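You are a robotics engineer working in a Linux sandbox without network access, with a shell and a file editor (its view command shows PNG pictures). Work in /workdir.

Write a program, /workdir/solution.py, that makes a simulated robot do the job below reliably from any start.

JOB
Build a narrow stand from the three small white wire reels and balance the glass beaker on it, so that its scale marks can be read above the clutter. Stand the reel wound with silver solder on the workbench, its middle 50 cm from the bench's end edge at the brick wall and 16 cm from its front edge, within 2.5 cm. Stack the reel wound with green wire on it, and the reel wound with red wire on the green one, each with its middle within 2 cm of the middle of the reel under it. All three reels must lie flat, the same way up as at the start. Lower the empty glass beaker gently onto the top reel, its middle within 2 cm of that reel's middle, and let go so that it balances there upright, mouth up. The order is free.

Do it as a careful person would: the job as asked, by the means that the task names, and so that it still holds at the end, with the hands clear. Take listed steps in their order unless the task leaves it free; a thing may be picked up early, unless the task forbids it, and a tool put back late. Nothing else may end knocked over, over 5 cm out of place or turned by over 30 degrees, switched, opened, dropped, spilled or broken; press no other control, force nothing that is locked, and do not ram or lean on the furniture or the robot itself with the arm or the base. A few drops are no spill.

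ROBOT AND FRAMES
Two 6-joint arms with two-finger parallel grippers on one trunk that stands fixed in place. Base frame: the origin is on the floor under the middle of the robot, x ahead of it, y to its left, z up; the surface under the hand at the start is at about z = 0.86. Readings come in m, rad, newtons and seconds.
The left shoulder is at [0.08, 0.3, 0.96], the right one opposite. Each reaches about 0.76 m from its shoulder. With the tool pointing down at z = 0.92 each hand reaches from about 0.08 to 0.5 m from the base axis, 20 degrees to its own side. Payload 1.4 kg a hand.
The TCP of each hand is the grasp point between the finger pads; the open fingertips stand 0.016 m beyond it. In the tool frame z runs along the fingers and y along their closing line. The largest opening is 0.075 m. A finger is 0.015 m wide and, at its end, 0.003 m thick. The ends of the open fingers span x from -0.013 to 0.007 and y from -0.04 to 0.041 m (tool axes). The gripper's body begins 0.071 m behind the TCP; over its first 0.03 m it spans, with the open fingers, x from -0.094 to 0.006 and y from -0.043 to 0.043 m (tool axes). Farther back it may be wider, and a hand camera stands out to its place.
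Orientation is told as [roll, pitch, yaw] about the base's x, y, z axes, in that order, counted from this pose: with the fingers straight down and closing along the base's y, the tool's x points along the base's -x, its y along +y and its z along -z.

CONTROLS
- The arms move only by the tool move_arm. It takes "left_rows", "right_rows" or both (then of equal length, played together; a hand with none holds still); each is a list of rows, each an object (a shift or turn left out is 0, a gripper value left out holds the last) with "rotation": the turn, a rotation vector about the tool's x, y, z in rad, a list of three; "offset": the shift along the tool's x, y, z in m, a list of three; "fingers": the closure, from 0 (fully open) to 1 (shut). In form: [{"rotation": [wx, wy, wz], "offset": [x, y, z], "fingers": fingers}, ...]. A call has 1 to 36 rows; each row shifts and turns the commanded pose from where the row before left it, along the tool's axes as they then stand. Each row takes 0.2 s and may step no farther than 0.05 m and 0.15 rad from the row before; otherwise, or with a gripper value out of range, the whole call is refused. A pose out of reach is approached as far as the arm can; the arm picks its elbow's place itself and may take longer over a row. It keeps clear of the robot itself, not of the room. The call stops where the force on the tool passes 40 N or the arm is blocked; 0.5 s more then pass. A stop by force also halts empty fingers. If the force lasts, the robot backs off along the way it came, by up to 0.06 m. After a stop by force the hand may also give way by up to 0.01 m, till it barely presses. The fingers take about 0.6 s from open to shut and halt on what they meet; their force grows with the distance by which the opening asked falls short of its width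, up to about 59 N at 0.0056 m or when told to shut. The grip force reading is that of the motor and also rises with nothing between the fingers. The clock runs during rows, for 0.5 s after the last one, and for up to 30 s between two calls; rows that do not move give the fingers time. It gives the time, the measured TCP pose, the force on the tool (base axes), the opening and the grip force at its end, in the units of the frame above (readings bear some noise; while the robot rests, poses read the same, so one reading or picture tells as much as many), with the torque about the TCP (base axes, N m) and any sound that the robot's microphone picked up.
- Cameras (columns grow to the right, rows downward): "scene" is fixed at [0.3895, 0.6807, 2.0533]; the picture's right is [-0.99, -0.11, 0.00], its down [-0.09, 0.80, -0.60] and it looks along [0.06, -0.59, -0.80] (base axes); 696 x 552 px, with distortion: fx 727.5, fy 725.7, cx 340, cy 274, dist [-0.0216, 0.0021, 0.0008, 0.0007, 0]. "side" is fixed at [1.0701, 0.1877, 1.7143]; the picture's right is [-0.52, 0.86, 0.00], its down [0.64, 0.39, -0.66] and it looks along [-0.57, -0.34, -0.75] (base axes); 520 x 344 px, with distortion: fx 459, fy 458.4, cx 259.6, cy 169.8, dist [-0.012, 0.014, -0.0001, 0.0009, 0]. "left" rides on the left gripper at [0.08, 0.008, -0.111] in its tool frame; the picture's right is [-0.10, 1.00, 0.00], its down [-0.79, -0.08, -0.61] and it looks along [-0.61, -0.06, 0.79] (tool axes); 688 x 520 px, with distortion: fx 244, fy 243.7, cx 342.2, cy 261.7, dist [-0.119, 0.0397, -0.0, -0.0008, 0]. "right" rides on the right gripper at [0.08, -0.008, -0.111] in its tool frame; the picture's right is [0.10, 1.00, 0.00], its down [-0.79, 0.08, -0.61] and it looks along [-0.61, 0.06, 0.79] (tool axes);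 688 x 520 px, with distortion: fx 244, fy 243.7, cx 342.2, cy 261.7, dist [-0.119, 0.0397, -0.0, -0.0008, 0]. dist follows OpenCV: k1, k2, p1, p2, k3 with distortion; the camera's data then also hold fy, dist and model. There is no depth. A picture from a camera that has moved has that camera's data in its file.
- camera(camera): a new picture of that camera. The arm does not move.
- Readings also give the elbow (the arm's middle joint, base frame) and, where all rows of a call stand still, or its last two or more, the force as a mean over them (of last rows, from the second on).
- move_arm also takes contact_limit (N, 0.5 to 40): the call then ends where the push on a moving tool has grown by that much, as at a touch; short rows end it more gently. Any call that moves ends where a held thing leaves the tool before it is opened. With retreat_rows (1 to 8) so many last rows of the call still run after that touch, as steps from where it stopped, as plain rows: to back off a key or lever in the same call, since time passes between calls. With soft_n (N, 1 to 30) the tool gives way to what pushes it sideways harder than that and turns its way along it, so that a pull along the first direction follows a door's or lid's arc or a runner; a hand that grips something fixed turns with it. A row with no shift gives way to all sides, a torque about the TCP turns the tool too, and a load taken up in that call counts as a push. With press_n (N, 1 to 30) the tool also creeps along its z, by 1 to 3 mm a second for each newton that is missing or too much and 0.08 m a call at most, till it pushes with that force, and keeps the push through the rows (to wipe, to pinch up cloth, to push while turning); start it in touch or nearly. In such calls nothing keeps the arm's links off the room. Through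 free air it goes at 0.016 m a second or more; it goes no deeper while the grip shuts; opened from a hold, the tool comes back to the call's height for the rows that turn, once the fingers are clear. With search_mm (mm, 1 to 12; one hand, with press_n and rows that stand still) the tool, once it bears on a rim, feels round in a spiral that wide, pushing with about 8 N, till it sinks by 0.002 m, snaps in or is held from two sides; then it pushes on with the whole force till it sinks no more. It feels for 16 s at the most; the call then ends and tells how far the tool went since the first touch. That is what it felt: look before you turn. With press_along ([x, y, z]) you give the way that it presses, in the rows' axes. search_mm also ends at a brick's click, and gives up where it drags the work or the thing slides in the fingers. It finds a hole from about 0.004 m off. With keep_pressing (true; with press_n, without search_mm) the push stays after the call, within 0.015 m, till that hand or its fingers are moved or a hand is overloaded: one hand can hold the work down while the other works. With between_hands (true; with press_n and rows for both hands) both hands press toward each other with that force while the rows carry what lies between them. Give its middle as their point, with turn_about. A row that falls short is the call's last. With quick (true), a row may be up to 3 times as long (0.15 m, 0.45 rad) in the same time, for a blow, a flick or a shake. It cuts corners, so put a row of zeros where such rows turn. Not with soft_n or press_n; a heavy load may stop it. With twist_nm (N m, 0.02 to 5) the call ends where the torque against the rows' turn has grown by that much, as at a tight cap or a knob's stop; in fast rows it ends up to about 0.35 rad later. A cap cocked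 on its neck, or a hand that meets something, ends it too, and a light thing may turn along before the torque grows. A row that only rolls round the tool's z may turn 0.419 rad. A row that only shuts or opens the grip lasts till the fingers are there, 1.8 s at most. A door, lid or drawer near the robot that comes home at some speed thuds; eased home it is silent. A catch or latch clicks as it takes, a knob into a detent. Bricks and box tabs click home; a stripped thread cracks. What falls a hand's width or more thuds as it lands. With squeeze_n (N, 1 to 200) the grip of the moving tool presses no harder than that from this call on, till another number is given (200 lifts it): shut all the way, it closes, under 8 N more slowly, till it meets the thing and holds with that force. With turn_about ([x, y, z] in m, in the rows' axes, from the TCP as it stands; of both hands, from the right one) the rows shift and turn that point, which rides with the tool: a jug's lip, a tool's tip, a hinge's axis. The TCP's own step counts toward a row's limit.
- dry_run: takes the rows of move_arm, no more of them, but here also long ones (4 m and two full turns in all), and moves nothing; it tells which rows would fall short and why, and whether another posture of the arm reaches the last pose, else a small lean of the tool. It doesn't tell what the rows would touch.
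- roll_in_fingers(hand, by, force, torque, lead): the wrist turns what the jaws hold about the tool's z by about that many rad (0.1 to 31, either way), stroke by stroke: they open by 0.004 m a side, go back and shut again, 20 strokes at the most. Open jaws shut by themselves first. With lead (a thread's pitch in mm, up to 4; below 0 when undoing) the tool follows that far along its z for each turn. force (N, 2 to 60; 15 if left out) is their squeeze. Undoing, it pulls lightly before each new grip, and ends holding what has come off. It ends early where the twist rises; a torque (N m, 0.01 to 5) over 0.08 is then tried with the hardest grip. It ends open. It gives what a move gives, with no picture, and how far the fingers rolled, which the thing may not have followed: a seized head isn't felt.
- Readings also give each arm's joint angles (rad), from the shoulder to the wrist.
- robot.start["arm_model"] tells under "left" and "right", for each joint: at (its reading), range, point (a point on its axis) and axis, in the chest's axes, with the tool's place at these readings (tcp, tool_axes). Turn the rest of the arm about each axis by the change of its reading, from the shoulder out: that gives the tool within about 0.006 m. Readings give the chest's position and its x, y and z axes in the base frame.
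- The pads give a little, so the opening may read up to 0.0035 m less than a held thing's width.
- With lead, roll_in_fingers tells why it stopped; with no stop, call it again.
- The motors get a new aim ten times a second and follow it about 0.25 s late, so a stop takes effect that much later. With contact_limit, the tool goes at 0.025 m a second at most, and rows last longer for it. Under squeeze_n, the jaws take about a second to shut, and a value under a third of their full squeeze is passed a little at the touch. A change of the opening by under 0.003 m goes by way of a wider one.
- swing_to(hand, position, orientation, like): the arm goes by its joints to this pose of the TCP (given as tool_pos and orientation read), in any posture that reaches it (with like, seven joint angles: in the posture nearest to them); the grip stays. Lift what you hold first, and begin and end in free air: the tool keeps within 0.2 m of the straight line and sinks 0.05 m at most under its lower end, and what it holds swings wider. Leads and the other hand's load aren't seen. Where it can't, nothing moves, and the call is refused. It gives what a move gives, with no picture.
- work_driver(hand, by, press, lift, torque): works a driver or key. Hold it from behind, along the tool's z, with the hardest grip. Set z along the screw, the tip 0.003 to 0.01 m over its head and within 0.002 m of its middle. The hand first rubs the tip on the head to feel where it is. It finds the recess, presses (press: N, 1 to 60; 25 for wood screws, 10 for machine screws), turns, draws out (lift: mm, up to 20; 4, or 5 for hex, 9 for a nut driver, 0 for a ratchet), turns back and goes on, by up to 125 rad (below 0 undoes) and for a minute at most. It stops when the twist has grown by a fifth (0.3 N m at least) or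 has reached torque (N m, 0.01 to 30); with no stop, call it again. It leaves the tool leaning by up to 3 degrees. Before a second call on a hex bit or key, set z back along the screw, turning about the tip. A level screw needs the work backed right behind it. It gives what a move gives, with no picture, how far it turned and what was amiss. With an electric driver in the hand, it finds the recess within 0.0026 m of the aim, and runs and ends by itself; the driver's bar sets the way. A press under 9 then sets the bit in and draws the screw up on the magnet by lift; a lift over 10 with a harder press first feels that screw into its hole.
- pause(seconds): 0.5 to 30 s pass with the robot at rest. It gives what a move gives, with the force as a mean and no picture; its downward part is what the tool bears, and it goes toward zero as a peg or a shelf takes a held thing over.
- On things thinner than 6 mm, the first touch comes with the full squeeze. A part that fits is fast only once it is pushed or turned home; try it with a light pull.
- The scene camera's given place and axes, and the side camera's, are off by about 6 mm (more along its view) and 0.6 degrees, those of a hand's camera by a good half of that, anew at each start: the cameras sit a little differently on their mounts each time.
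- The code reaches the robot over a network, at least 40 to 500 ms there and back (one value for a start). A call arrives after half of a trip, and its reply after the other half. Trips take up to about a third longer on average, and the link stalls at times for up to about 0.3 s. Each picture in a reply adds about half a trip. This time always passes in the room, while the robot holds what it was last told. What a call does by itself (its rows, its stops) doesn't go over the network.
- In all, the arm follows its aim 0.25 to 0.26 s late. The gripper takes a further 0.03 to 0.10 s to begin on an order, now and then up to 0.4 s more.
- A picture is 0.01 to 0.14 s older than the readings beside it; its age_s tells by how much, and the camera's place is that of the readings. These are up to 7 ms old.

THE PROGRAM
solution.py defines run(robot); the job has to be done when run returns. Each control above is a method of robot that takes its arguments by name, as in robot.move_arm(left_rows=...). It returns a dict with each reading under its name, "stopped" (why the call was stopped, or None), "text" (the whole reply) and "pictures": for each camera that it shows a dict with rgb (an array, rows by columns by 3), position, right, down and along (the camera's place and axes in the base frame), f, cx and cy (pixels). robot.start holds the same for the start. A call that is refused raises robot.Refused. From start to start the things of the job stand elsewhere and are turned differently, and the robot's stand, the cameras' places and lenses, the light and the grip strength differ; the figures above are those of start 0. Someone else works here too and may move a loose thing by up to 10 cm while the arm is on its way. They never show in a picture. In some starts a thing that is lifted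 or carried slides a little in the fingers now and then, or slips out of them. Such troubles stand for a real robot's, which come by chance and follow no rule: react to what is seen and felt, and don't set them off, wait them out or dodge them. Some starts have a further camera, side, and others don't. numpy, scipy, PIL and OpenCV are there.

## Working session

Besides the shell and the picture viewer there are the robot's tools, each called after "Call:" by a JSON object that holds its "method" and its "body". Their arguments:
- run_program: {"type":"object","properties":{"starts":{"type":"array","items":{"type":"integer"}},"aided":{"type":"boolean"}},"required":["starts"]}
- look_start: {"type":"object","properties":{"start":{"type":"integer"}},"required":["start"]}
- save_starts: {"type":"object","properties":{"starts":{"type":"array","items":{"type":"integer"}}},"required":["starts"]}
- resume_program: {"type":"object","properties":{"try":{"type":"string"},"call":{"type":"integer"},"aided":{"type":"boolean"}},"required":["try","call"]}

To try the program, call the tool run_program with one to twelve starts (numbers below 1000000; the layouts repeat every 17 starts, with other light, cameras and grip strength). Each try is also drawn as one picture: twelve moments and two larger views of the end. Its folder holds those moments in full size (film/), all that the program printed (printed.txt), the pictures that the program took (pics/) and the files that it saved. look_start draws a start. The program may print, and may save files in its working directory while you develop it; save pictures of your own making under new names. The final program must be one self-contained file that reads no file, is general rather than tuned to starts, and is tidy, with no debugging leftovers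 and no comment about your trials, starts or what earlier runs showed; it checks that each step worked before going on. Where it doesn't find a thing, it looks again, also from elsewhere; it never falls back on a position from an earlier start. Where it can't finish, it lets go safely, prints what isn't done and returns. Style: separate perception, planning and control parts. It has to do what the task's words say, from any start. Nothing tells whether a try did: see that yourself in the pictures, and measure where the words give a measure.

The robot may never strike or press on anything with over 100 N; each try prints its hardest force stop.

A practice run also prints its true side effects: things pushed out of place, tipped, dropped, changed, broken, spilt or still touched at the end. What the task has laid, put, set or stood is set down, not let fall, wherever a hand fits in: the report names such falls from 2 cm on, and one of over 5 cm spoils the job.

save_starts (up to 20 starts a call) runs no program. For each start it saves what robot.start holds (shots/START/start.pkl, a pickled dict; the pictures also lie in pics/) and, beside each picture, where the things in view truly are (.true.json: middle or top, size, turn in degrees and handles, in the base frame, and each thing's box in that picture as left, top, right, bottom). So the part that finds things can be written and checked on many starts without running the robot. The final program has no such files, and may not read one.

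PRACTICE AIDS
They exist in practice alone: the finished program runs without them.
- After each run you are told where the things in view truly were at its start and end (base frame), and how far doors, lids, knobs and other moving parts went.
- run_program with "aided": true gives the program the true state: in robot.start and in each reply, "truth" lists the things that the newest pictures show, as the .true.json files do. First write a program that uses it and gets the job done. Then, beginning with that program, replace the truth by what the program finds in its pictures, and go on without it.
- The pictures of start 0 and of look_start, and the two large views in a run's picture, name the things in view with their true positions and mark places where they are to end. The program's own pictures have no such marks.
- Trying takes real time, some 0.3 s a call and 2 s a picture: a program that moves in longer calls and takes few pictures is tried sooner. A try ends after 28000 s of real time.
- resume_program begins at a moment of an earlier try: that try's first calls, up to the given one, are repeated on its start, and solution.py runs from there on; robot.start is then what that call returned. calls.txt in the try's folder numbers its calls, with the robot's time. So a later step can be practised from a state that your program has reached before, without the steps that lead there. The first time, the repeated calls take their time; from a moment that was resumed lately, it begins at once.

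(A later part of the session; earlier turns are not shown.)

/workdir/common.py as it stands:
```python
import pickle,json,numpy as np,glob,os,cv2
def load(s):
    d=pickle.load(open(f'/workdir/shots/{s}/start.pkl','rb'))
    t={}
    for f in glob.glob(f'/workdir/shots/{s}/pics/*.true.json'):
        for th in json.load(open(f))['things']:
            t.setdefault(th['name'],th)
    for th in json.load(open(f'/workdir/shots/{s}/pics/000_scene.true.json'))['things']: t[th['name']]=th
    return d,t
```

View /workdir/pics/m0.png

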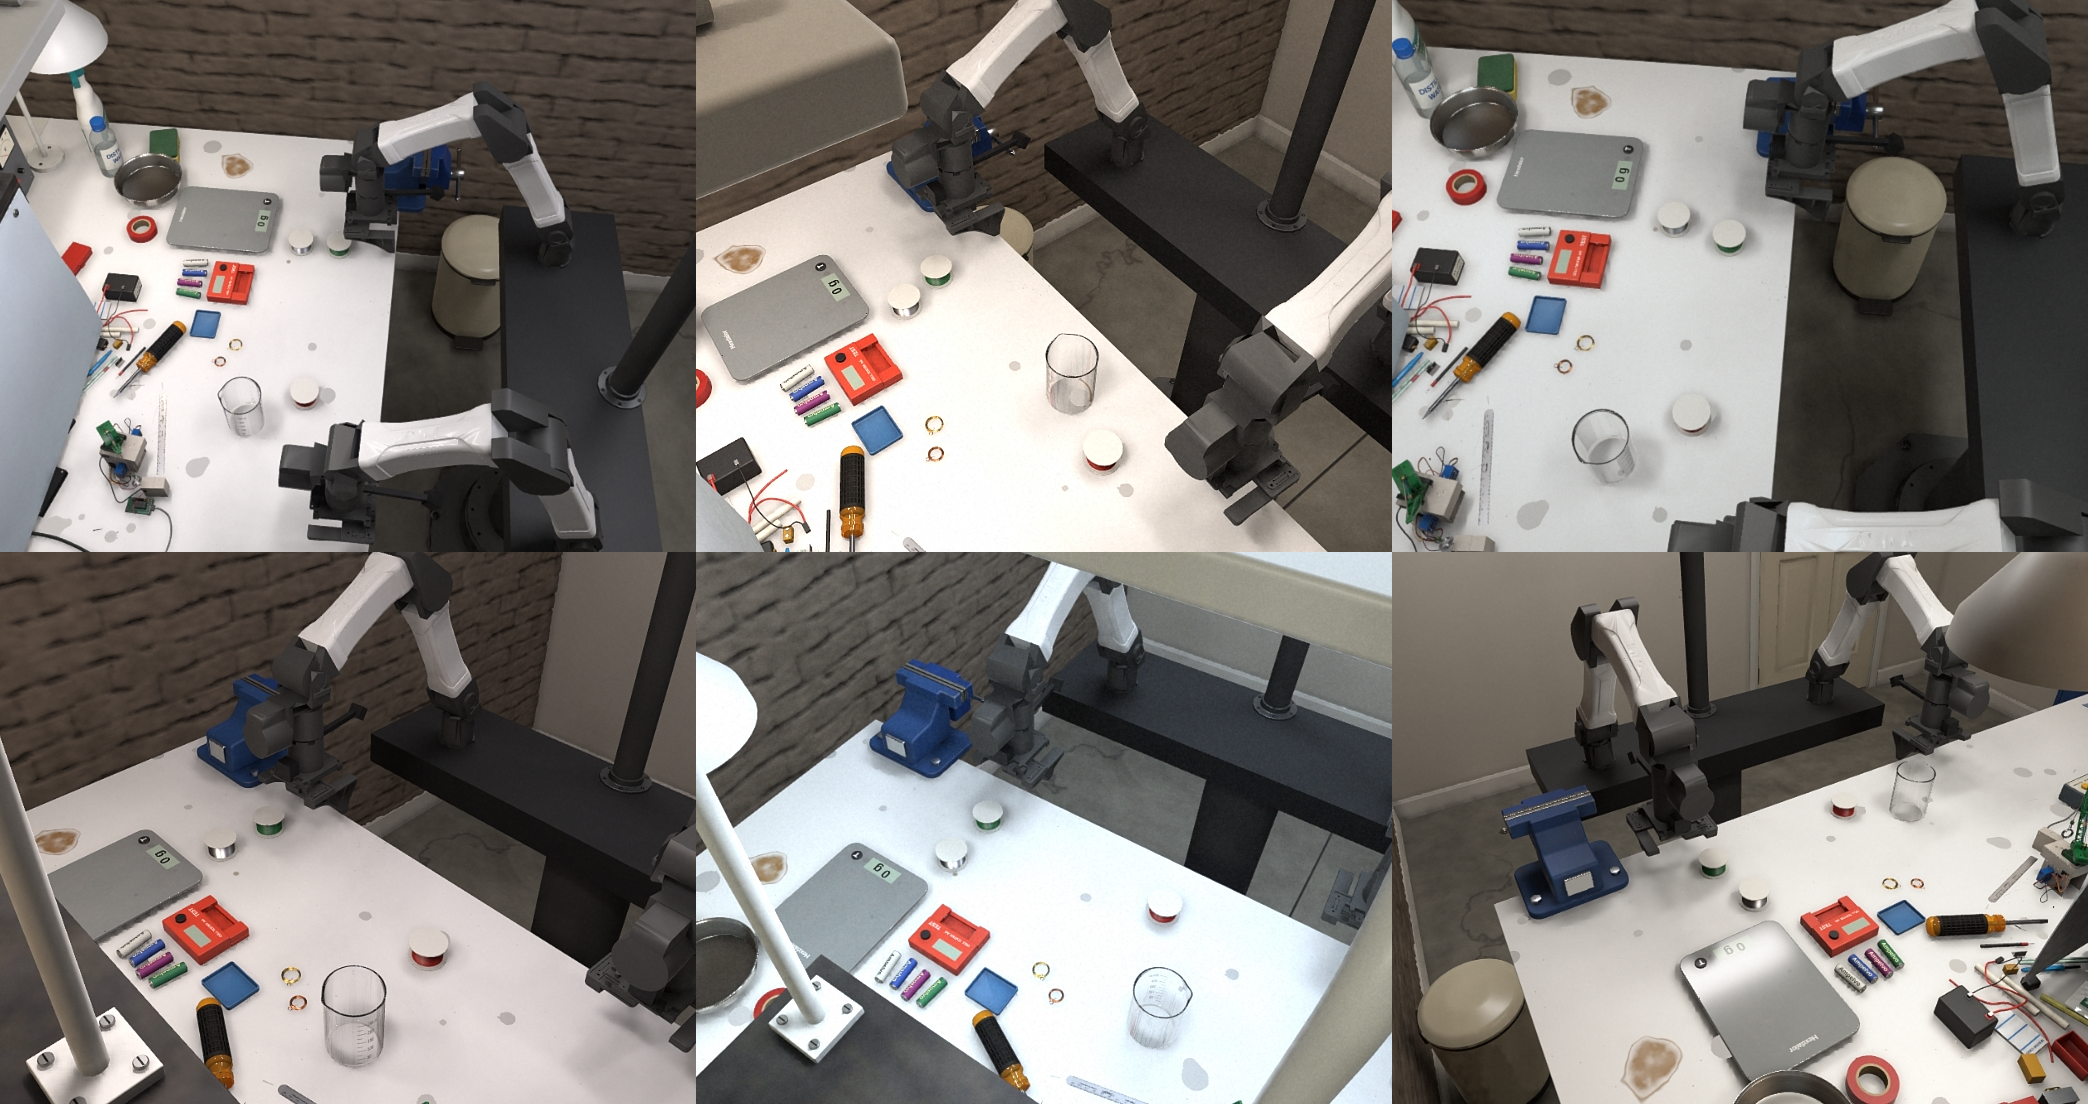

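View /workdir/pics/m1.png

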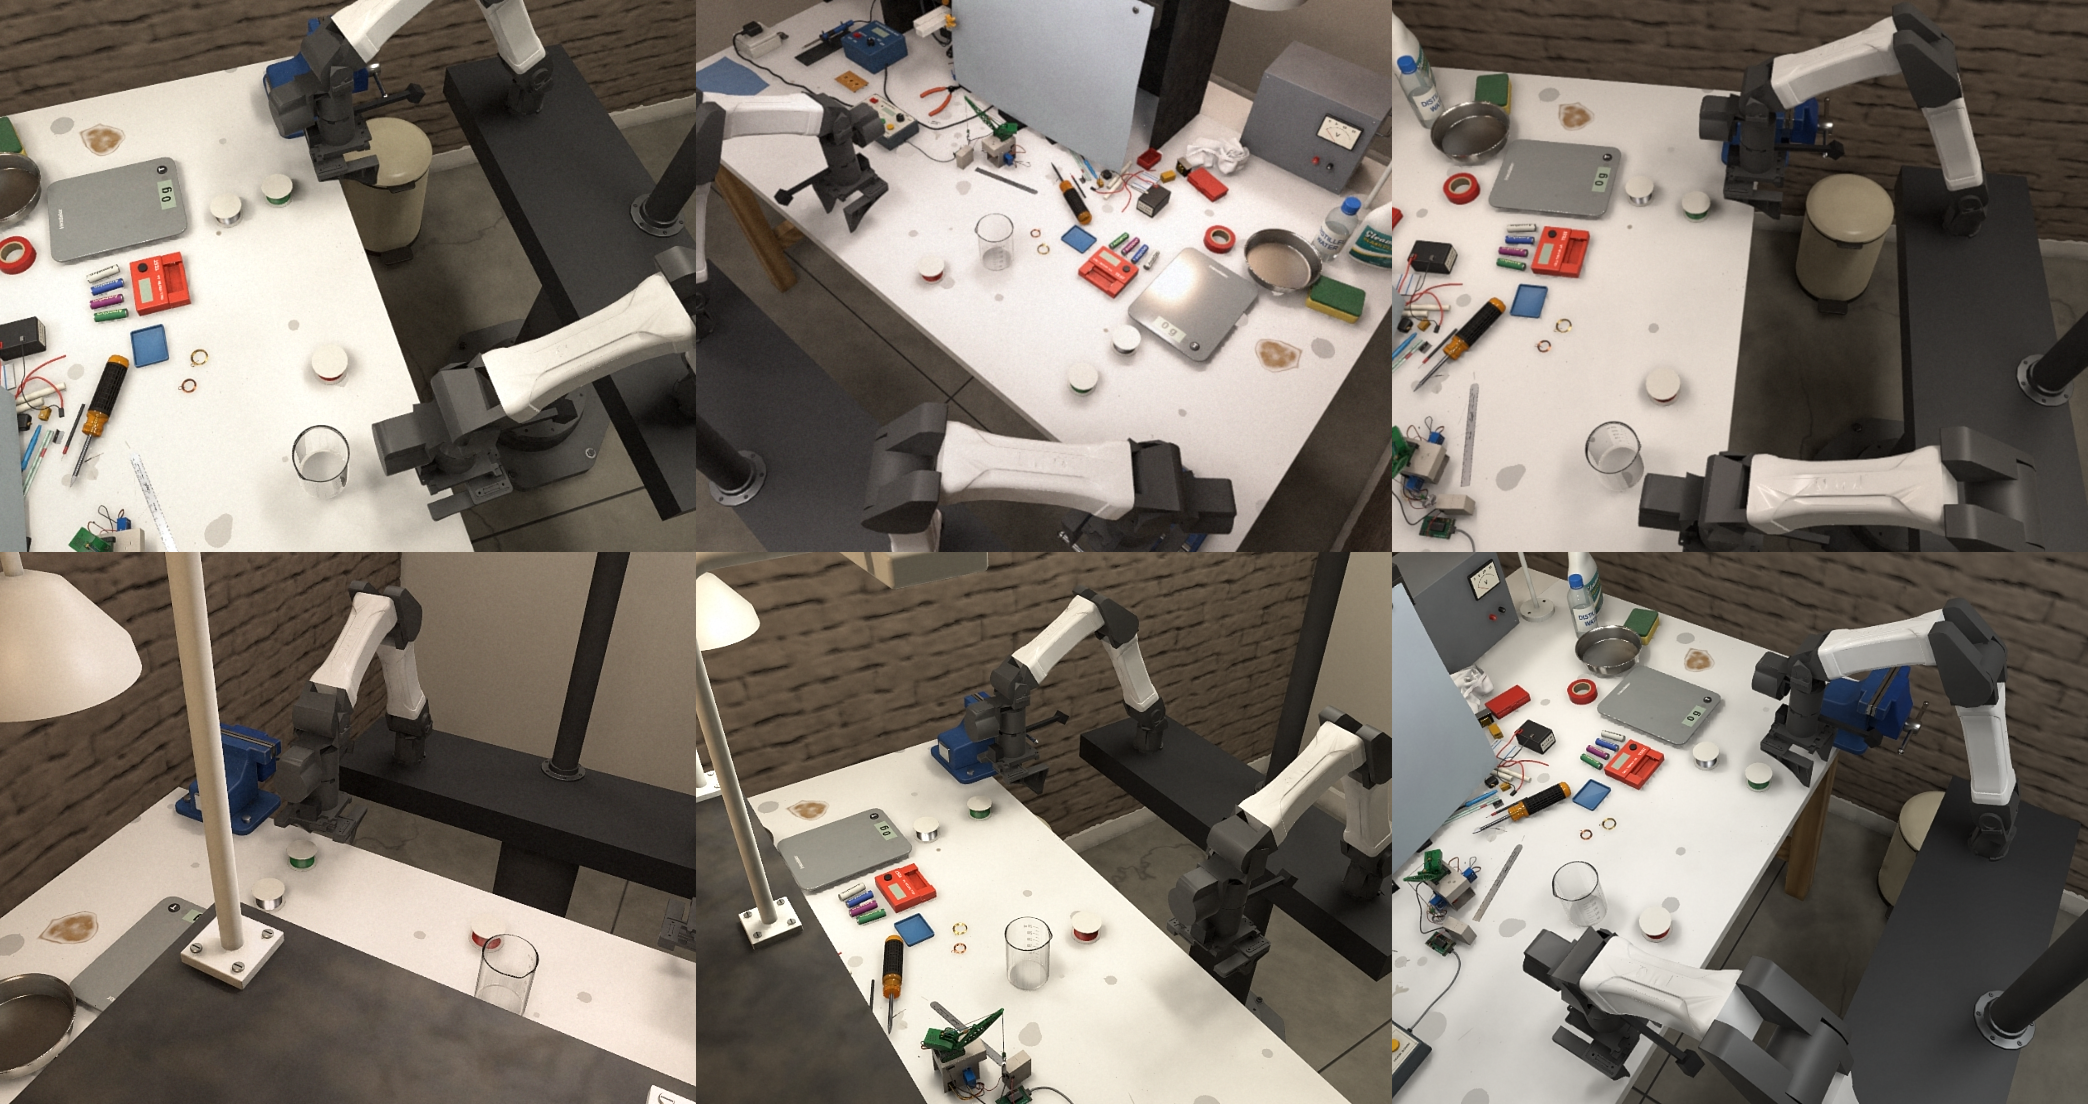

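View /workdir/pics/m2.png

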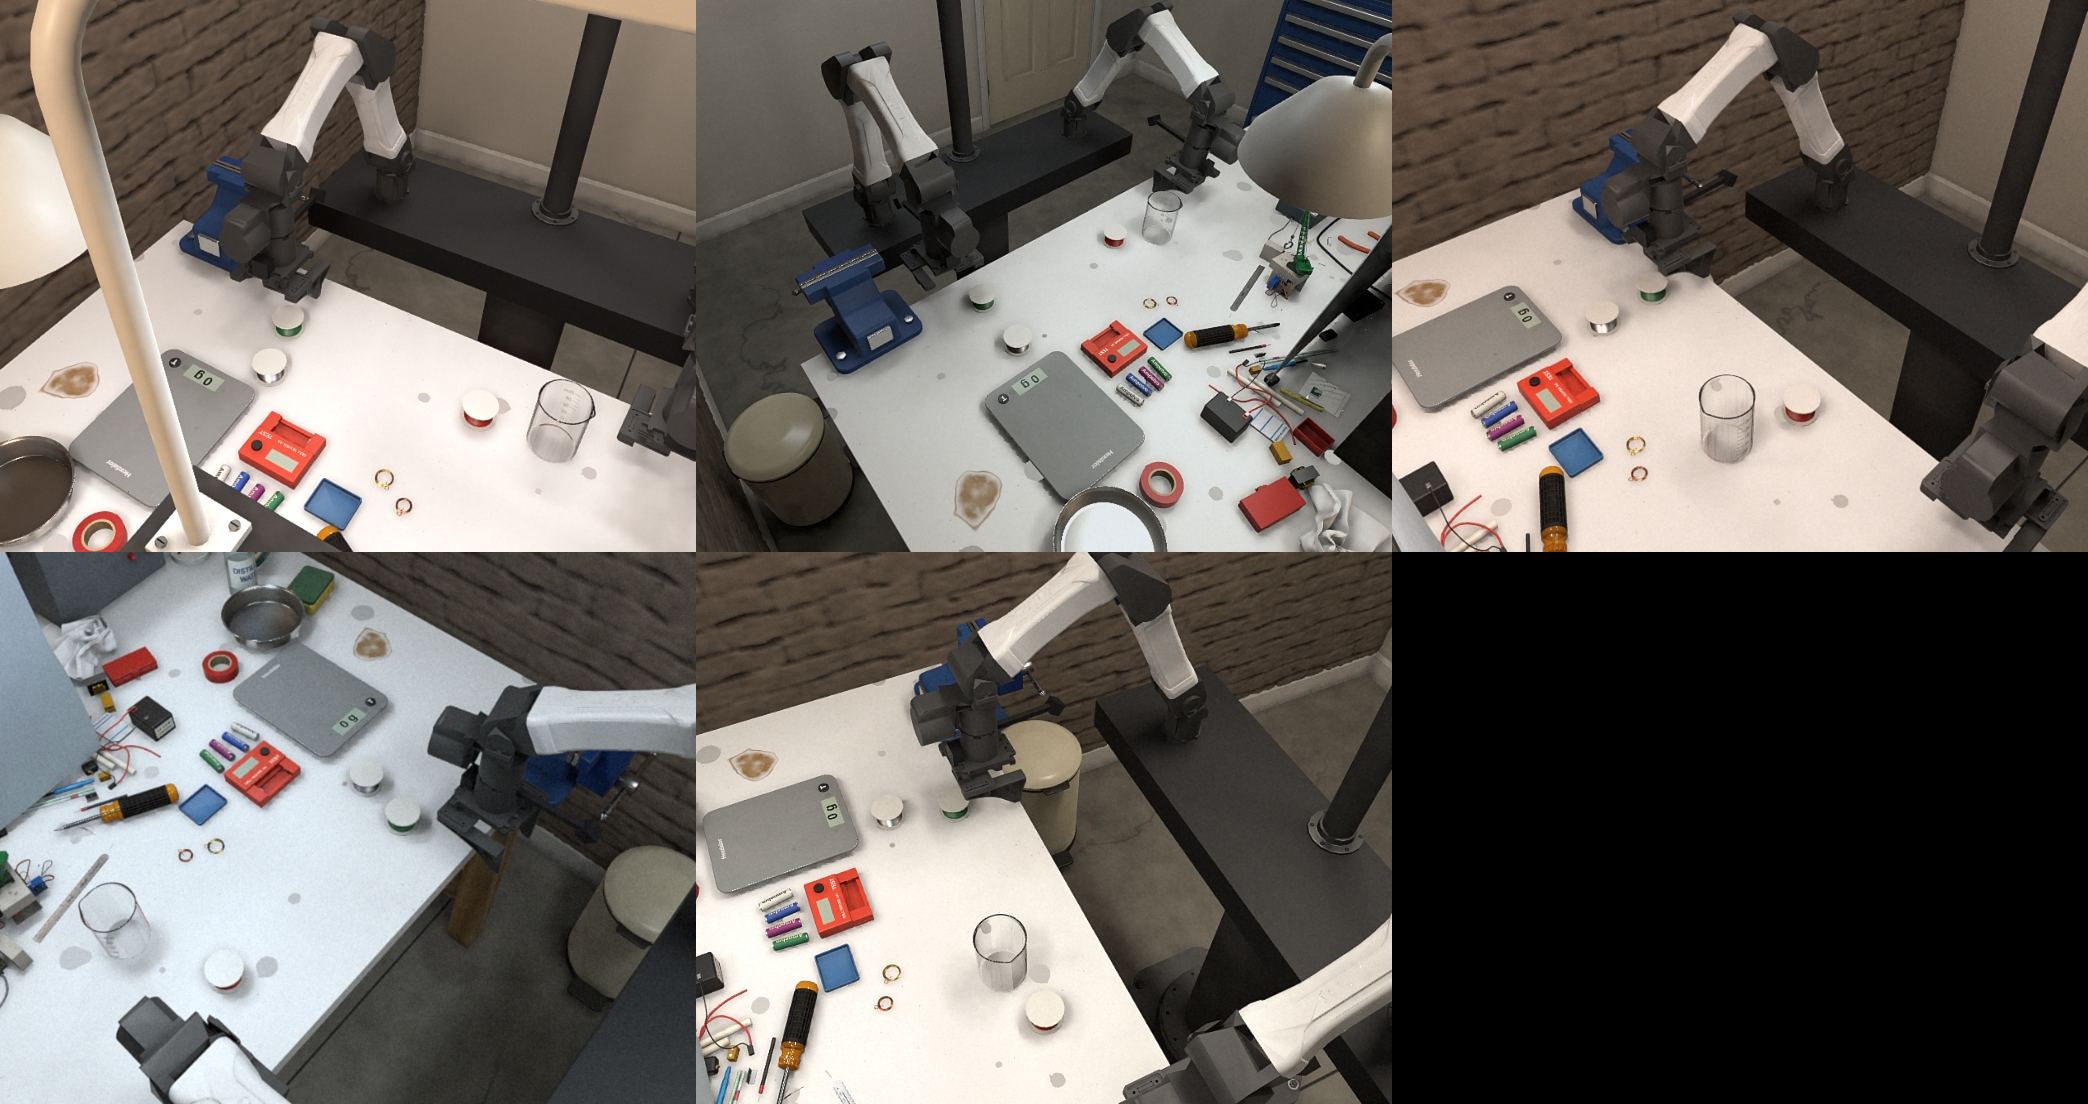

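Call:
{"method": "save_starts", "body": {"starts": [17,18,19,20,21,22,23,24,25,26,27,28,29,30,31,32,33,34,35,36]}}

```text
shots/17: start.pkl, pics/000_scene.true.json, pics/000_right.true.json, pics/000_left.true.json, pics/000_side.true.json
shots/18: start.pkl, pics/000_scene.true.json, pics/000_right.true.json, pics/000_left.true.json, pics/000_side.true.json
shots/19: start.pkl, pics/000_scene.true.json, pics/000_right.true.json, pics/000_left.true.json, pics/000_side.true.json
shots/20: start.pkl, pics/000_scene.true.json, pics/000_right.true.json, pics/000_left.true.json, pics/000_side.true.json
shots/21: start.pkl, pics/000_scene.true.json, pics/000_right.true.json, pics/000_left.true.json, pics/000_side.true.json
shots/22: start.pkl, pics/000_scene.true.json, pics/000_right.true.json, pics/000_left.true.json, pics/000_side.true.json
shots/23: start.pkl, pics/000_scene.true.json, pics/000_right.true.json, pics/000_left.true.json, pics/000_side.true.json
shots/24: start.pkl, pics/000_scene.true.json, pics/000_right.true.json, pics/000_left.true.json, pics/000_side.true.json
shots/25: start.pkl, pics/000_scene.true.json, pics/000_right.true.json, pics/000_left.true.json, pics/000_side.true.json
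shots/26: start.pkl, pics/000_scene.true.json, pics/000_right.true.json, pics/000_left.true.json, pics/000_side.true.json
shots/27: start.pkl, pics/000_scene.true.json, pics/000_right.true.json, pics/000_left.true.json, pics/000_side.true.json
shots/28: start.pkl, pics/000_scene.true.json, pics/000_right.true.json, pics/000_left.true.json, pics/000_side.true.json
shots/29: start.pkl, pics/000_scene.true.json, pics/000_right.true.json, pics/000_left.true.json, pics/000_side.true.json
shots/30: start.pkl, pics/000_scene.true.json, pics/000_right.true.json, pics/000_left.true.json, pics/000_side.true.json
shots/31: start.pkl, pics/000_scene.true.json, pics/000_right.true.json, pics/000_left.true.json, pics/000_side.true.json
shots/32: start.pkl, pics/000_scene.true.json, pics/000_right.true.json, pics/000_left.true.json, pics/000_side.true.json
shots/33: start.pkl, pics/000_scene.true.json, pics/000_right.true.json, pics/000_left.true.json, pics/000_side.true.json
shots/34: start.pkl, pics/000_scene.true.json, pics/000_right.true.json, pics/000_left.true.json, pics/000_side.true.json
shots/35: start.pkl, pics/000_scene.true.json, pics/000_right.true.json, pics/000_left.true.json, pics/000_side.true.json
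shots/36: start.pkl, pics/000_scene.true.json, pics/000_right.true.json, pics/000_left.true.json, pics/000_side.true.json
```

```bash
cd /workdir; python3 -c "
from common import *
rows=[]
for s in [0,1,3,4,6,9,10,13]:
    d,t=load(s)
    r=[]
    for n in ['solder reel','green wire reel','red wire reel','lab beaker']:
        b=t[n]['box']; c=((b[0]+b[2])/2,(b[1]+b[3])/2); w=int(max(b[2]-b[0],b[3]-b[1])*1.3)
        im=cv2.getRectSubPix(d['pictures']['scene']['rgb'][:,:,::-1].copy(),(w,w),c)
        r.append(cv2.resize(im,(200,200),interpolation=cv2.INTER_CUBIC))
    rows.append(np.vstack(r))
cv2.imwrite('pics/z.png',np.hstack(rows))
for s in range(17,37):
    d,t=load(s)
    print(s, list(d['pictures']), d['right_tool_pos'], d['pictures']['scene']['position'], d['pictures']['scene']['f'], d['pictures']['left']['f'],d['pictures']['left']['dist'], t['solder reel']['centre'], t['lab beaker']['centre'])
"
```

```text
17 ['scene', 'right', 'left', 'side'] [0.4001, -0.3, 0.8854] [0.2012 0.6116 2.0727] 727.5 244.0 [-0.119   0.0397 -0.     -0.0008  0.    ] [0.589, -0.263, 0.874] [0.63, 0.143, 0.907]
18 ['scene', 'right', 'left', 'side'] [0.3984, -0.2988, 0.8854] [0.9742 0.4846 1.5734] 654.7 244.0 [-0.119   0.0397 -0.     -0.0008  0.    ] [0.604, -0.218, 0.874] [0.498, 0.064, 0.907]
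19 ['scene', 'right', 'left', 'side'] [0.3942, -0.2999, 0.8841] [0.975  0.4902 1.6096] 732.4 244.0 [-0.119   0.0397 -0.     -0.0008  0.    ] [0.63, -0.232, 0.874] [0.658, 0.159, 0.907]
20 ['scene', 'right', 'left', 'side'] [0.398, -0.3026, 0.885] [0.8493 0.8501 1.8109] 727.5 244.0 [-0.119   0.0397 -0.     -0.0008  0.    ] [0.594, -0.329, 0.874] [0.692, 0.07, 0.907]
21 ['scene', 'right', 'left', 'side'] [0.3982, -0.303, 0.8846] [0.1946 0.6563 2.0291] 727.5 244.0 [-0.119   0.0397 -0.     -0.0008  0.    ] [0.639, -0.291, 0.874] [0.714, 0.115, 0.907]
22 ['scene', 'right', 'left', 'side'] [0.3999, -0.3002, 0.8856] [ 1.0827 -0.6984  1.5129] 542.9 244.0 [-0.119   0.0397 -0.     -0.0008  0.    ] [0.596, -0.225, 0.874] [0.54, 0.159, 0.907]
23 ['scene', 'right', 'left', 'side'] [0.3902, -0.2234, 0.8855] [0.5021 0.9068 1.839 ] 727.5 244.0 [-0.119   0.0397 -0.     -0.0008  0.    ] [0.638, -0.201, 0.874] [0.598, 0.256, 0.907]
24 ['scene', 'right', 'left', 'side'] [0.2348, -0.6045, 1.0018] [0.5932 0.5055 1.7389] 727.5 244.0 [-0.119   0.0397 -0.     -0.0008  0.    ] [0.558, -0.314, 0.874] [0.548, -0.001, 0.907]
25 ['scene', 'right', 'left', 'side'] [0.3982, -0.3007, 0.8848] [0.4639 0.443  1.8029] 644.3 244.0 [-0.119   0.0397 -0.     -0.0008  0.    ] [0.653, -0.293, 0.874] [0.588, 0.208, 0.907]
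26 ['scene', 'right', 'left', 'side'] [0.3972, -0.2981, 0.8851] [1.1659 0.2374 1.5985] 677.3 244.0 [-0.119   0.0397 -0.     -0.0008  0.    ] [0.581, -0.308, 0.874] [0.597, 0.074, 0.907]
27 ['scene', 'right', 'left', 'side'] [0.3992, -0.3012, 0.8858] [1.086  0.4846 1.5036] 674.5 244.0 [-0.119   0.0397 -0.     -0.0008  0.    ] [0.658, -0.273, 0.874] [0.685, 0.141, 0.907]
28 ['scene', 'right', 'left', 'side'] [0.397, -0.2972, 0.8853] [ 1.0067 -0.7124  1.5842] 496.0 244.0 [-0.119   0.0397 -0.     -0.0008  0.    ] [0.602, -0.229, 0.874] [0.607, 0.155, 0.907]
29 ['scene', 'right', 'left', 'side'] [0.3962, -0.2993, 0.8851] [ 0.9777 -0.2909  1.8049] 680.2 244.0 [-0.119   0.0397 -0.     -0.0008  0.    ] [0.56, -0.24, 0.874] [0.461, 0.165, 0.907]
30 ['scene', 'right', 'left', 'side'] [0.3066, -0.2999, 0.8842] [0.3341 0.5389 1.7221] 582.4 244.0 [-0.119   0.0397 -0.     -0.0008  0.    ] [0.546, -0.272, 0.874] [0.499, 0.16, 0.907]
31 ['scene', 'right', 'left', 'side'] [0.3989, -0.3, 0.8854] [0.7787 0.5333 1.6585] 727.5 244.0 [-0.119   0.0397 -0.     -0.0008  0.    ] [0.588, -0.281, 0.874] [0.585, 0.015, 0.907]
32 ['scene', 'right', 'left', 'side'] [0.3912, -0.2208, 0.8887] [0.7614 0.4372 1.7572] 662.4 244.0 [-0.119   0.0397 -0.     -0.0008  0.    ] [0.635, -0.192, 0.874] [0.715, 0.225, 0.907]
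33 ['scene', 'right', 'left', 'side'] [0.3972, -0.3029, 0.8849] [0.9001 0.5025 1.6177] 706.2 244.0 [-0.119   0.0397 -0.     -0.0008  0.    ] [0.597, -0.324, 0.874] [0.535, 0.003, 0.907]
34 ['scene', 'right', 'left', 'side'] [0.4002, -0.2999, 0.8856] [0.8148 0.524  1.6434] 727.5 244.0 [-0.119   0.0397 -0.     -0.0008  0.    ] [0.589, -0.263, 0.874] [0.63, 0.143, 0.907]
35 ['scene', 'right', 'left', 'side'] [0.3985, -0.3006, 0.8855] [ 1.0152 -0.6023  1.6784] 495.1 244.0 [-0.119   0.0397 -0.     -0.0008  0.    ] [0.604, -0.218, 0.874] [0.498, 0.064, 0.907]
36 ['scene', 'right', 'left', 'side'] [0.3953, -0.2998, 0.8842] [ 1.182  -0.5034  1.6243] 571.8 244.0 [-0.119   0.0397 -0.     -0.0008  0.    ] [0.63, -0.232, 0.874] [0.658, 0.159, 0.907]
```

View /workdir/pics/z.png

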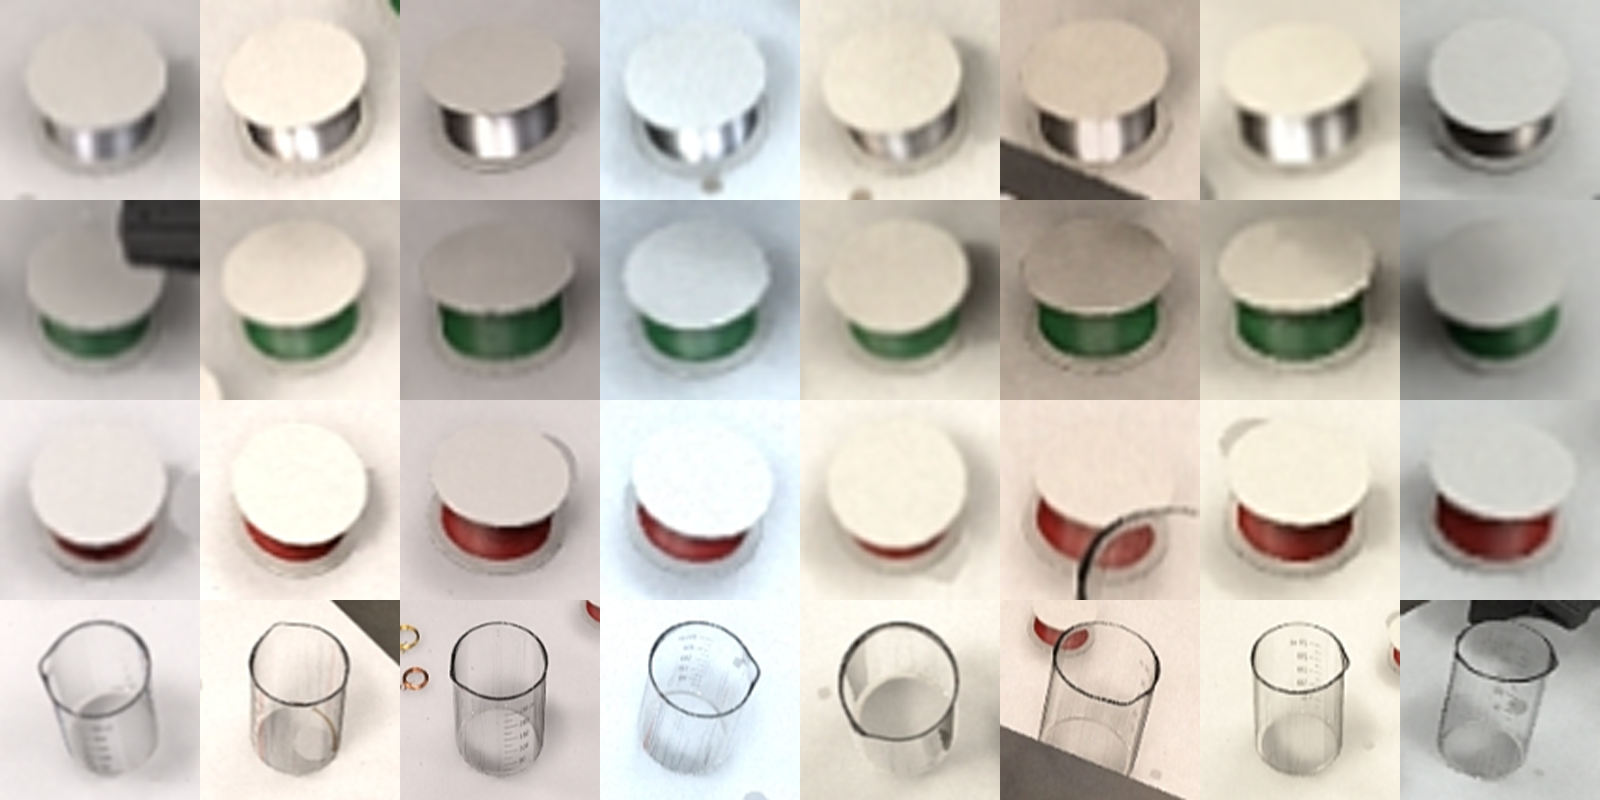

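```bash
cd /workdir; cat > probe_lib.py <<'E'
import numpy as np, pickle, cv2
from scipy.spatial.transform import Rotation as Rot
DOWN=np.diag([-1.,1,-1])
def tool_R(az,lean):
    return Rot.from_euler('ZY',[az,-lean]).as_matrix()@DOWN
def read_pose(r,h):
    return np.array(r[h+'_tool_pos']), Rot.from_euler('xyz',r[h+'_orientation']).as_matrix()@DOWN
LOG=[]
def log(tag,r):
    LOG.append((tag,r))
def dump():
    pickle.dump(LOG,open('log.pkl','wb'))
def truth(r,n):
    t=r.get('truth')
    if isinstance(t,dict): t=t.get('things',t)
    for th in t or []:
        if th['name']==n: return th
class Arm:
    def __init__(s,robot,h):
        s.robot=robot;s.h=h
        s.p,s.R=read_pose(robot.start,h)
        s.base=np.array([0.06,0.3 if h=='left' else -0.3])
    def az(s,p): return np.arctan2(p[1]-s.base[1],p[0]-s.base[0])
    def go(s,p,R=None,fingers=None,step=0.03,tag='',hold=0,**kw):
        p=np.array(p,float); R=s.R if R is None else R
        rv=Rot.from_matrix(s.R.T@R).as_rotvec()
        n=int(max(1,np.ceil(np.linalg.norm(p-s.p)/step),np.ceil(np.linalg.norm(rv)/0.12)))
        rows=[];Rc=s.R
        for i in range(n):
            row={'offset':(Rc.T@(p-s.p)/n).tolist(),'rotation':(rv/n).tolist()}
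            if fingers is not None: row['fingers']=fingers
            rows.append(row); Rc=Rc@Rot.from_rotvec(rv/n).as_matrix()
        rows+=[{'offset':[0,0,0]}]*hold
        r=s.robot.move_arm(**{s.h+'_rows':rows},**kw)
        s.p,s.R=p,R
        pm,Rm=read_pose(r,s.h)
        print(tag,s.h,'t',r['time'],'cmd',p.round(4),'err',((pm-p)*1000).round(1),np.degrees(Rot.from_matrix(Rm@R.T).as_rotvec()).round(1),'F',r[s.h+'_contact_force'],'w',r[s.h+'_gripper_width'],r[s.h+'_grasp_force'],r['stopped'],list(r['pictures']))
        log(tag,r)
        return r
E
cat probe_lib.py > solution.py; cat >> solution.py <<'E'
def run(robot):
    s=robot.start; log('start',s)
    print(type(s['truth']), list(s.keys()))
    A=Arm(robot,'right'); L=Arm(robot,'left')
    r=A.go(A.p+[0,0,0.12],tag='up'); print(r['text'])
    for k in range(3): A.go(A.p,tag='zero')
    for k in range(4): A.go(A.p+[0,0.002,0],tag='small y')
    for k in range(4): A.go(A.p+[0,0,-0.002],tag='small z')
    L.go(L.p+[0,0,0.12],tag='up')
    sol=np.array(truth(s,'solder reel')['centre'])
    R=tool_R(A.az(sol),np.radians(38))
    for d in [0.14,0.09,0.05]:
        A.go(sol+[-0.01,0,d],R,tag='hover')
        r=robot.camera(camera='right'); log('cam',r)
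    print(r['text'])
    log('cam',robot.camera(camera='scene'));log('cam',robot.camera(camera='side'))
    b=np.array(truth(s,'lab beaker')['centre']); b[2]=0.955
    R=tool_R(L.az(b),np.radians(45))
    for d in [[-0.06,0,0.12],[-0.03,0,0.08],[0,0,0.045],[0.008,0.033,0.045]]:
        L.go(b+d,R,tag='hover')
        r=robot.camera(camera='left'); log('cam',r)
    log('cam',robot.camera(camera='scene'));log('cam',robot.camera(camera='side'))
    L.go(L.p,fingers=0.5,hold=3); log('cam',robot.camera(camera='left'))
    L.go(L.p,fingers=1,hold=3); log('cam',robot.camera(camera='left'))
    dump()
E
```

```text
(no output)
```

Call:
{"method": "run_program", "body": {"starts": [0], "aided": true}}

```text
start 0: the program ran to its end; ended at 27 s after 35 calls; force stops 0; side effects: none; picture: runs/003_start0/film.png
truly, at the start (base frame, m): solder reel middle [0.589, -0.263, 0.874], turned 95.0 degrees; workbench right end top [0.58, -0.27, 0.86], turned -90.0 degrees; green wire reel middle [0.509, -0.265, 0.874], turned 23.0 degrees; red wire reel middle [0.53, 0.087, 0.874], turned 154.0 degrees; lab beaker middle [0.63, 0.143, 0.907], turned -177.0 degrees; vice jaw middle [0.345, -0.47, 0.93], slid to 0.0 (shut 0.0, open 0.08); vice screw bar middle [0.27, -0.47, 0.906], turned to 0.0 degrees (shut 0.0, open 200.0); parts scale tare button middle [0.679, -0.365, 0.879], slid to -0.0 (shut 0.0, open 0.002); control cable middle [0.717, 0.373, 0.863]; hook down button middle [0.692, 0.47, 0.903], slid to -0.0 (shut 0.0, open 0.003); cell tester middle [0.715, -0.145, 0.871], turned -90.0 degrees; connector box middle [0.752, 0.291, 0.88], turned -85.0 degrees; test button middle [0.735, -0.172, 0.884], slid to -0.0 (shut 0.0, open 0.003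); hook up button middle [0.692, 0.5, 0.903], slid to -0.0 (shut 0.0, open 0.003); parts scale middle [0.765, -0.31, 0.869], turned -90.0 degrees; speed dial middle [0.727, 0.475, 0.907], turned to -0.0 degrees (shut -60.0, open 60.0)
truly, at the end (base frame, m): solder reel middle [0.566, -0.313, 0.874], turned 90.0 degrees; workbench right end top [0.58, -0.27, 0.86], turned -90.0 degrees; green wire reel middle [0.509, -0.265, 0.874], turned 23.0 degrees; red wire reel middle [0.53, 0.087, 0.874], turned 154.0 degrees; lab beaker middle [0.63, 0.143, 0.907], turned -177.0 degrees; parts scale tare button middle [0.679, -0.365, 0.879], slid to -0.0 (shut 0.0, open 0.002); test button middle [0.735, -0.172, 0.884], slid to -0.0 (shut 0.0, open 0.003); cell tester middle [0.715, -0.145, 0.871], turned -90.0 degrees; hoist line middle [0.773, 0.295, 0.963], slid to 0.0 (shut -0.044, open 0.069); parts scale middle [0.765, -0.31, 0.869], turned -90.0 degrees; crane hook middle [0.773, 0.295, 0.937], turned to -0.0 degrees (shut -100.0, open 100.0); steel rule middle [0.773, 0.183, 0.86], turned -77.0 degrees; crane boom middle [0.82, 0.246, 0.952], turned to -0.0 degrees (shut 0.0, open 360.0); solder coil middle [0.773, 0.295, 0.917], turned -118.0 degrees; connector box middle [0.752, 0.291, 0.88], turned -85.0 degrees; copper wire coil middle [0.703, 0.032, 0.862], turned 90.0 degrees
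truly, parts that move: vice jaw slides from 0 (shut) to 80 (open) mm: 0 at the start, 0 to 0 on the way, 0 at the end; vice screw bar turns from 0 (shut) to 200 (open) degrees: 0 at the start, 0 to 0 on the way, 0 at the end; parts scale tare button slides from 0 (shut) to 2 (open) mm: -0 at the start, -0 to -0 on the way, -0 at the end; hook down button slides from 0 (shut) to 3 (open) mm: -0 at the start, -0 to -0 on the way, -0 at the end; test button slides from 0 (shut) to 3 (open) mm: -0 at the start, -0 to -0 on the way, -0 at the end; hook up button slides from 0 (shut) to 3 (open) mm: -0 at the start, -0 to -0 on the way, -0 at the end; speed dial turns from -60 (shut) to 60 (open) degrees: -0 at the start, -0 to -0 on the way, -0 at the end; hoist line slides from -44 (shut) to 69 (open) mm: 0 at the start, 0 to 0 on the way, 0 at the end
.0751 0.0 None []
zero right t 3.2 cmd [ 0.4003 -0.3     1.0055] err [ 3.2  0.9 -1.9] [ 0.  -1.1 -0. ] F [-3.5, 0.4, -2.2] w 0.0751 0.1 None []
zero right t 4.0 cmd [ 0.4003 -0.3     1.0055] err [ 3.2  0.9 -1.9] [ 0.  -1.1 -0. ] F [-2.3, 1.4, -2.0] w 0.0751 0.1 None []
small y right t 4.8 cmd [ 0.4003 -0.298   1.0055] err [ 3.  -0.2 -1.9] [ 0.  -1.1  0.1] F [-6.6, 1.1, -4.4] w 0.0751 0.1 None []
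small y right t 5.7 cmd [ 0.4003 -0.296   1.0055] err [ 3.1 -0.7 -1.9] [ 0.1 -1.2  0.2] F [-3.9, -1.2, -3.1] w 0.0751 0.1 None []
small y right t 6.5 cmd [ 0.4003 -0.294   1.0055] err [ 3.5 -0.6 -1.9] [ 0.1 -1.2  0.2] F [-5.5, -1.5, -3.5] w 0.0751 0.1 None []
small y right t 7.3 cmd [ 0.4003 -0.292   1.0055] err [ 3.4 -1.2 -2.1] [ 0.1 -1.2  0.2] F [-7.7, -0.9, -4.7] w 0.0751 0.0 None []
small z right t 8.1 cmd [ 0.4003 -0.292   1.0035] err [ 3.7 -1.3 -0.2] [ 0.1 -1.2  0.2] F [0.4, -0.1, 0.8] w 0.0751 0.0 None []
small z right t 8.9 cmd [ 0.4003 -0.292   1.0015] err [ 3.5 -0.6  1.9] [ 0.1 -1.2  0.2] F [1.0, -0.6, 2.0] w 0.0751 0.1 None []
small z right t 9.7 cmd [ 0.4003 -0.292   0.9995] err [ 2.6 -0.6  2.4] [ 0.1 -0.9  0.2] F [1.6, -0.3, 1.0] w 0.0751 0.0 None []
small z right t 10.5 cmd [ 0.4003 -0.292   0.9975] err [ 0.4 -0.7  1.7] [ 0.1 -0.3  0.2] F [3.8, -0.4, 3.2] w 0.0751 0.1 None []
up left t 12.1 cmd [0.3938 0.2994 1.0076] err [-1.6 -0.7 -3.8] [0.  0.4 0. ] F [-2.6, 0.1, -3.0] w 0.0751 0.1 None []
hover right t 14.1 cmd [ 0.579 -0.263  1.014] err [-2.4 -1.1  3. ] [ 0.3  0.1 -0.4] F [1.0, 0.6, 0.9] w 0.0751 0.0 None []
hover right t 15.3 cmd [ 0.579 -0.263  0.964] err [ 0.7 -1.  -7. ] [ 0.2  1.1 -0.3] F [9.5, 0.3, 2.0] w 0.0751 0.0 None []
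hover right t 16.4 cmd [ 0.579 -0.263  0.924] err [ 1.2 -1.  -1.1] [ 0.3  0.4 -0.3] F [5.7, 0.0, 1.3] w 0.0751 0.0 None []
taken
hover left t 19.4 cmd [0.57  0.143 1.075] err [-3.2  2.   2.9] [-0.5  0.   0.2] F [-4.6, 1.4, -2.6] w 0.0751 0.1 None []
hover left t 20.5 cmd [0.6   0.143 1.035] err [-3.5 -0.9  8.3] [-0.3 -0.7  0.2] F [-5.2, 0.3, 0.4] w 0.0751 0.0 None []
hover left t 21.7 cmd [0.63  0.143 1.   ] err [-5.1  0.7  0.5] [0.2 0.6 0.3] F [-9.2, 1.5, -3.3] w 0.0751 0.1 None []
hover left t 22.9 cmd [0.638 0.176 1.   ] err [-3.1 -0.2  2.7] [0.  0.1 0.4] F [-7.6, 1.0, -1.4] w 0.0751 0.1 None []
 left t 25.0 cmd [0.638 0.176 1.   ] err [-1.5 -0.1  3.7] [ 0.1 -0.1  0.5] F [-6.4, 1.0, -1.5] w 0.038 0.0 None []
 left t 26.7 cmd [0.638 0.176 1.   ] err [-1.1  0.   4. ] [ 0.1 -0.4  0.2] F [1.1, -1.5, 0.9] w 0.0 45.0 None []
```

```bash
cd /workdir; ls runs runs/003_start0 runs/003_start0/pics runs/003_start0/film; head -c 3000 runs/003_start0/printed.txt; cat runs/003_start0/calls.txt | cut -c1-150 | head -20
python3 -c "
import cv2,glob,numpy as np
f=sorted(glob.glob('runs/003_start0/pics/*.png'));print(f)
f=[x for x in f if ('left' in x or 'right' in x) and '000_' not in x]
ims=[cv2.imread(x) for x in f]
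while len(ims)%3: ims.append(ims[0]*0)
cv2.imwrite('pics/a.png',np.vstack([np.hstack(ims[i:i+3]) for i in range(0,len(ims),3)]))
"
```

```text
runs:
003_start0

runs/003_start0:
calls.txt
film
film.png
log.pkl
pics
printed.txt
solution.py

runs/003_start0/film:
00_0s.png
01_6s.png
02_6s.png
03_12s.png
04_12s.png
05_17s.png
06_17s.png
07_22s.png
08_22s.png
09_23s.png
10_23s.png
11_27s.png

runs/003_start0/pics:
000_left.json
000_left.png
000_right.json
000_right.png
000_scene.json
000_scene.png
000_side.json
000_side.png
017_right.json
017_right.png
019_right.json
019_right.png
021_right.json
021_right.png
022_scene.json
022_scene.png
023_side.json
023_side.png
025_left.json
025_left.png
027_left.json
027_left.png
029_left.json
029_left.png
032_left.json
032_left.png
033_scene.json
033_scene.png
034_side.json
034_side.png
036_left.json
036_left.png
038_left.json
038_left.png
<class 'list'> ['stopped', 'text', 'time', 'left_tool_pos', 'left_orientation', 'left_contact_force', 'left_ft_torque', 'left_gripper_width', 'left_grasp_force', 'left_joint angles', 'left_elbow', 'right_tool_pos', 'right_orientation', 'right_contact_force', 'right_ft_torque', 'right_gripper_width', 'right_grasp_force', 'right_joint angles', 'right_elbow', 'chest position', 'chest axes', 'truth', 'pictures', 'arm_model']
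up right t 1.6 cmd [ 0.4003 -0.3     1.0055] err [ 3.   0.8 -2. ] [ 0.  -1.1 -0. ] F [-6.0, 0.7, -3.8] w 0.0751 0.1 None []
time: 1.6
left_tool_pos: [0.3937, 0.2992, 0.8876]
left_orientation: [0.007, 0.016, -0.01]
left_contact_force: [-0.8, 0.2, 0.6]
left_ft_torque: [0.05, 0.0, -0.02]
left_gripper_width: 0.0751
left_grasp_force: 0.1
left_joint angles: [0.005, 0.466, 0.0, 1.62, 1.072, 1.578, -0.005]
left_elbow: [0.199, 0.2991, 1.196]
right_tool_pos: [0.4033, -0.2992, 1.0035]
right_orientation: [-0.007, -0.033, 0.009]
right_contact_force: [-6.0, 0.7, -3.8]
right_ft_torque: [-0.02, -0.16, 0.0]
right_gripper_width: 0.0751
right_grasp_force: 0.1
right_joint angles: [0.007, 0.435, 0.0, 1.194, 1.48, 1.578, -0.003]
right_elbow: [0.1911, -0.299, 1.199]
right joints allow a turn about the tool's z of: [2.094, -2.094]
chest position: [-0.0001, -0.0001, 0.96]
chest axes: [[1.0, 0.0, 0.0], [0.0, 1.0, 0.0], [0.0, 0.0, 1.0]]
zero right t 2.4 cmd [ 0.4003 -0.3     1.0055] err [ 3.1  0.9 -1.9] [ 0.  -1.1 -0. ] F [-3.0, -0.5, -1.4] w 0.0751 0.0 None []
zero right t 3.2 cmd [ 0.4003 -0.3     1.0055] err [ 3.2  0.9 -1.9] [ 0.  -1.1 -0. ] F [-3.5, 0.4, -2.2] w 0.0751 0.1 None []
zero right t 4.0 cmd [ 0.4003 -0.3     1.0055] err [ 3.2  0.9 -1.9] [ 0.  -1.1 -0. ] F [-2.3, 1.4, -2.0] w 0.0751 0.1 None []
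small y right t 4.8 cmd [ 0.4003 -0.298   1.0055] err [ 3.  -0.2 -1.9] [ 0.  -1.1  0.1] F [-6.6, 1.1, -4.4] w 0.0751 0.1 None []
small y right t 5.7 cmd [ 0.4003 -0.296   1.0055] err [ 3.1 -0.7 -1.9] [ 0.1 -1.2  0.2] F [-3.9, -1.2, -3.1] w 0.0751 0.1 None []
small y right t 6.5 cmd [ 0.4003 -0.294   1.0055] err [ 3.5 -0.6 -1.9] [ 0.1 -1.2  0.2] F [-5.5, -1.5, -3.5] w 0.0751 0.1 None []
small y right t 7.3 cmd [ 0.4003 -0.292   1.0055] err [ 3.4 -1.2 -2.1] [ 0.1 -1.2  0.2] F [-7.7, -0.9, -4.7] w 0.0751 0.0 None []
small z right t 8.1 cmd [ 0.4003 -0.292   1.0035] err [ 3.7 -1.3 -0.2] [ 0.1 -1.2  0.2] F [0.4, -0.1, 0.8] w 0.0751 0.0 None []
small z right t 8.9 cmd [ 0.4003 -0.292   1.0015] err [ 3.5 -0.6  1.9] [ 0.1 -1.2  0.2] F [1.0, -0.6, 2.0] w 0.0751 0.1 None []
small z right t 9.7 cmd [ 0.4003 -0.292   0.9995] err [ 2.6 -0.6  2.4] [ 0.1 -0.9  0.2] F [1.6, -0.3, 1.0] w 0.0751 0.0 None []
small z right t 10.5 cmd [ 0.4003 -0.292   0.9975] err [ 0.4 -0.7  1.7] [ 0.1 -0.3  0.2] F [3.8, -0.4, 3.2] w 0.0751 0.1 None []
up left t 12.1 cmd [0.3938 0.2994 1.0076] err [-1.6 -0.7 -3.8] [0.  0.4 0. ] F [-2.6, 0.1, -3.0] w 0.0751 0.1 None []
hover right t 14.1 cmd [ 0.579 -0.263  1.014] err [-2.4 -1.1  3. ] [ 0.3  0.1 -0.4] F [1.0, 0.6, 0.9] w 0.0751 0.0 None []1 1.6 s move_arm
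2 2.4 s move_arm
3 3.2 s move_arm
4 4.0 s move_arm
5 4.8 s move_arm
6 5.7 s move_arm
7 6.5 s move_arm
8 7.3 s move_arm
9 8.1 s move_arm
10 8.9 s move_arm
11 9.7 s move_arm
12 10.5 s move_arm
13 12.1 s move_arm
14 14.1 s move_arm
15 14.2 s camera
16 15.3 s move_arm
17 15.4 s camera
18 16.4 s move_arm
19 16.6 s camera
20 16.7 s camera
['runs/003_start0/pics/000_left.png', 'runs/003_start0/pics/000_right.png', 'runs/003_start0/pics/000_scene.png', 'runs/003_start0/pics/000_side.png', 'runs/003_start0/pics/017_right.png', 'runs/003_start0/pics/019_right.png', 'runs/003_start0/pics/021_right.png', 'runs/003_start0/pics/022_scene.png', 'runs/003_start0/pics/023_side.png', 'runs/003_start0/pics/025_left.png', 'runs/003_start0/pics/027_left.png', 'runs/003_start0/pics/029_left.png', 'runs/003_start0/pics/032_left.png', 'runs/003_start0/pics/033_scene.png', 'runs/003_start0/pics/034_side.png', 'runs/003_start0/pics/036_left.png', 'runs/003_start0/pics/038_left.png']
```

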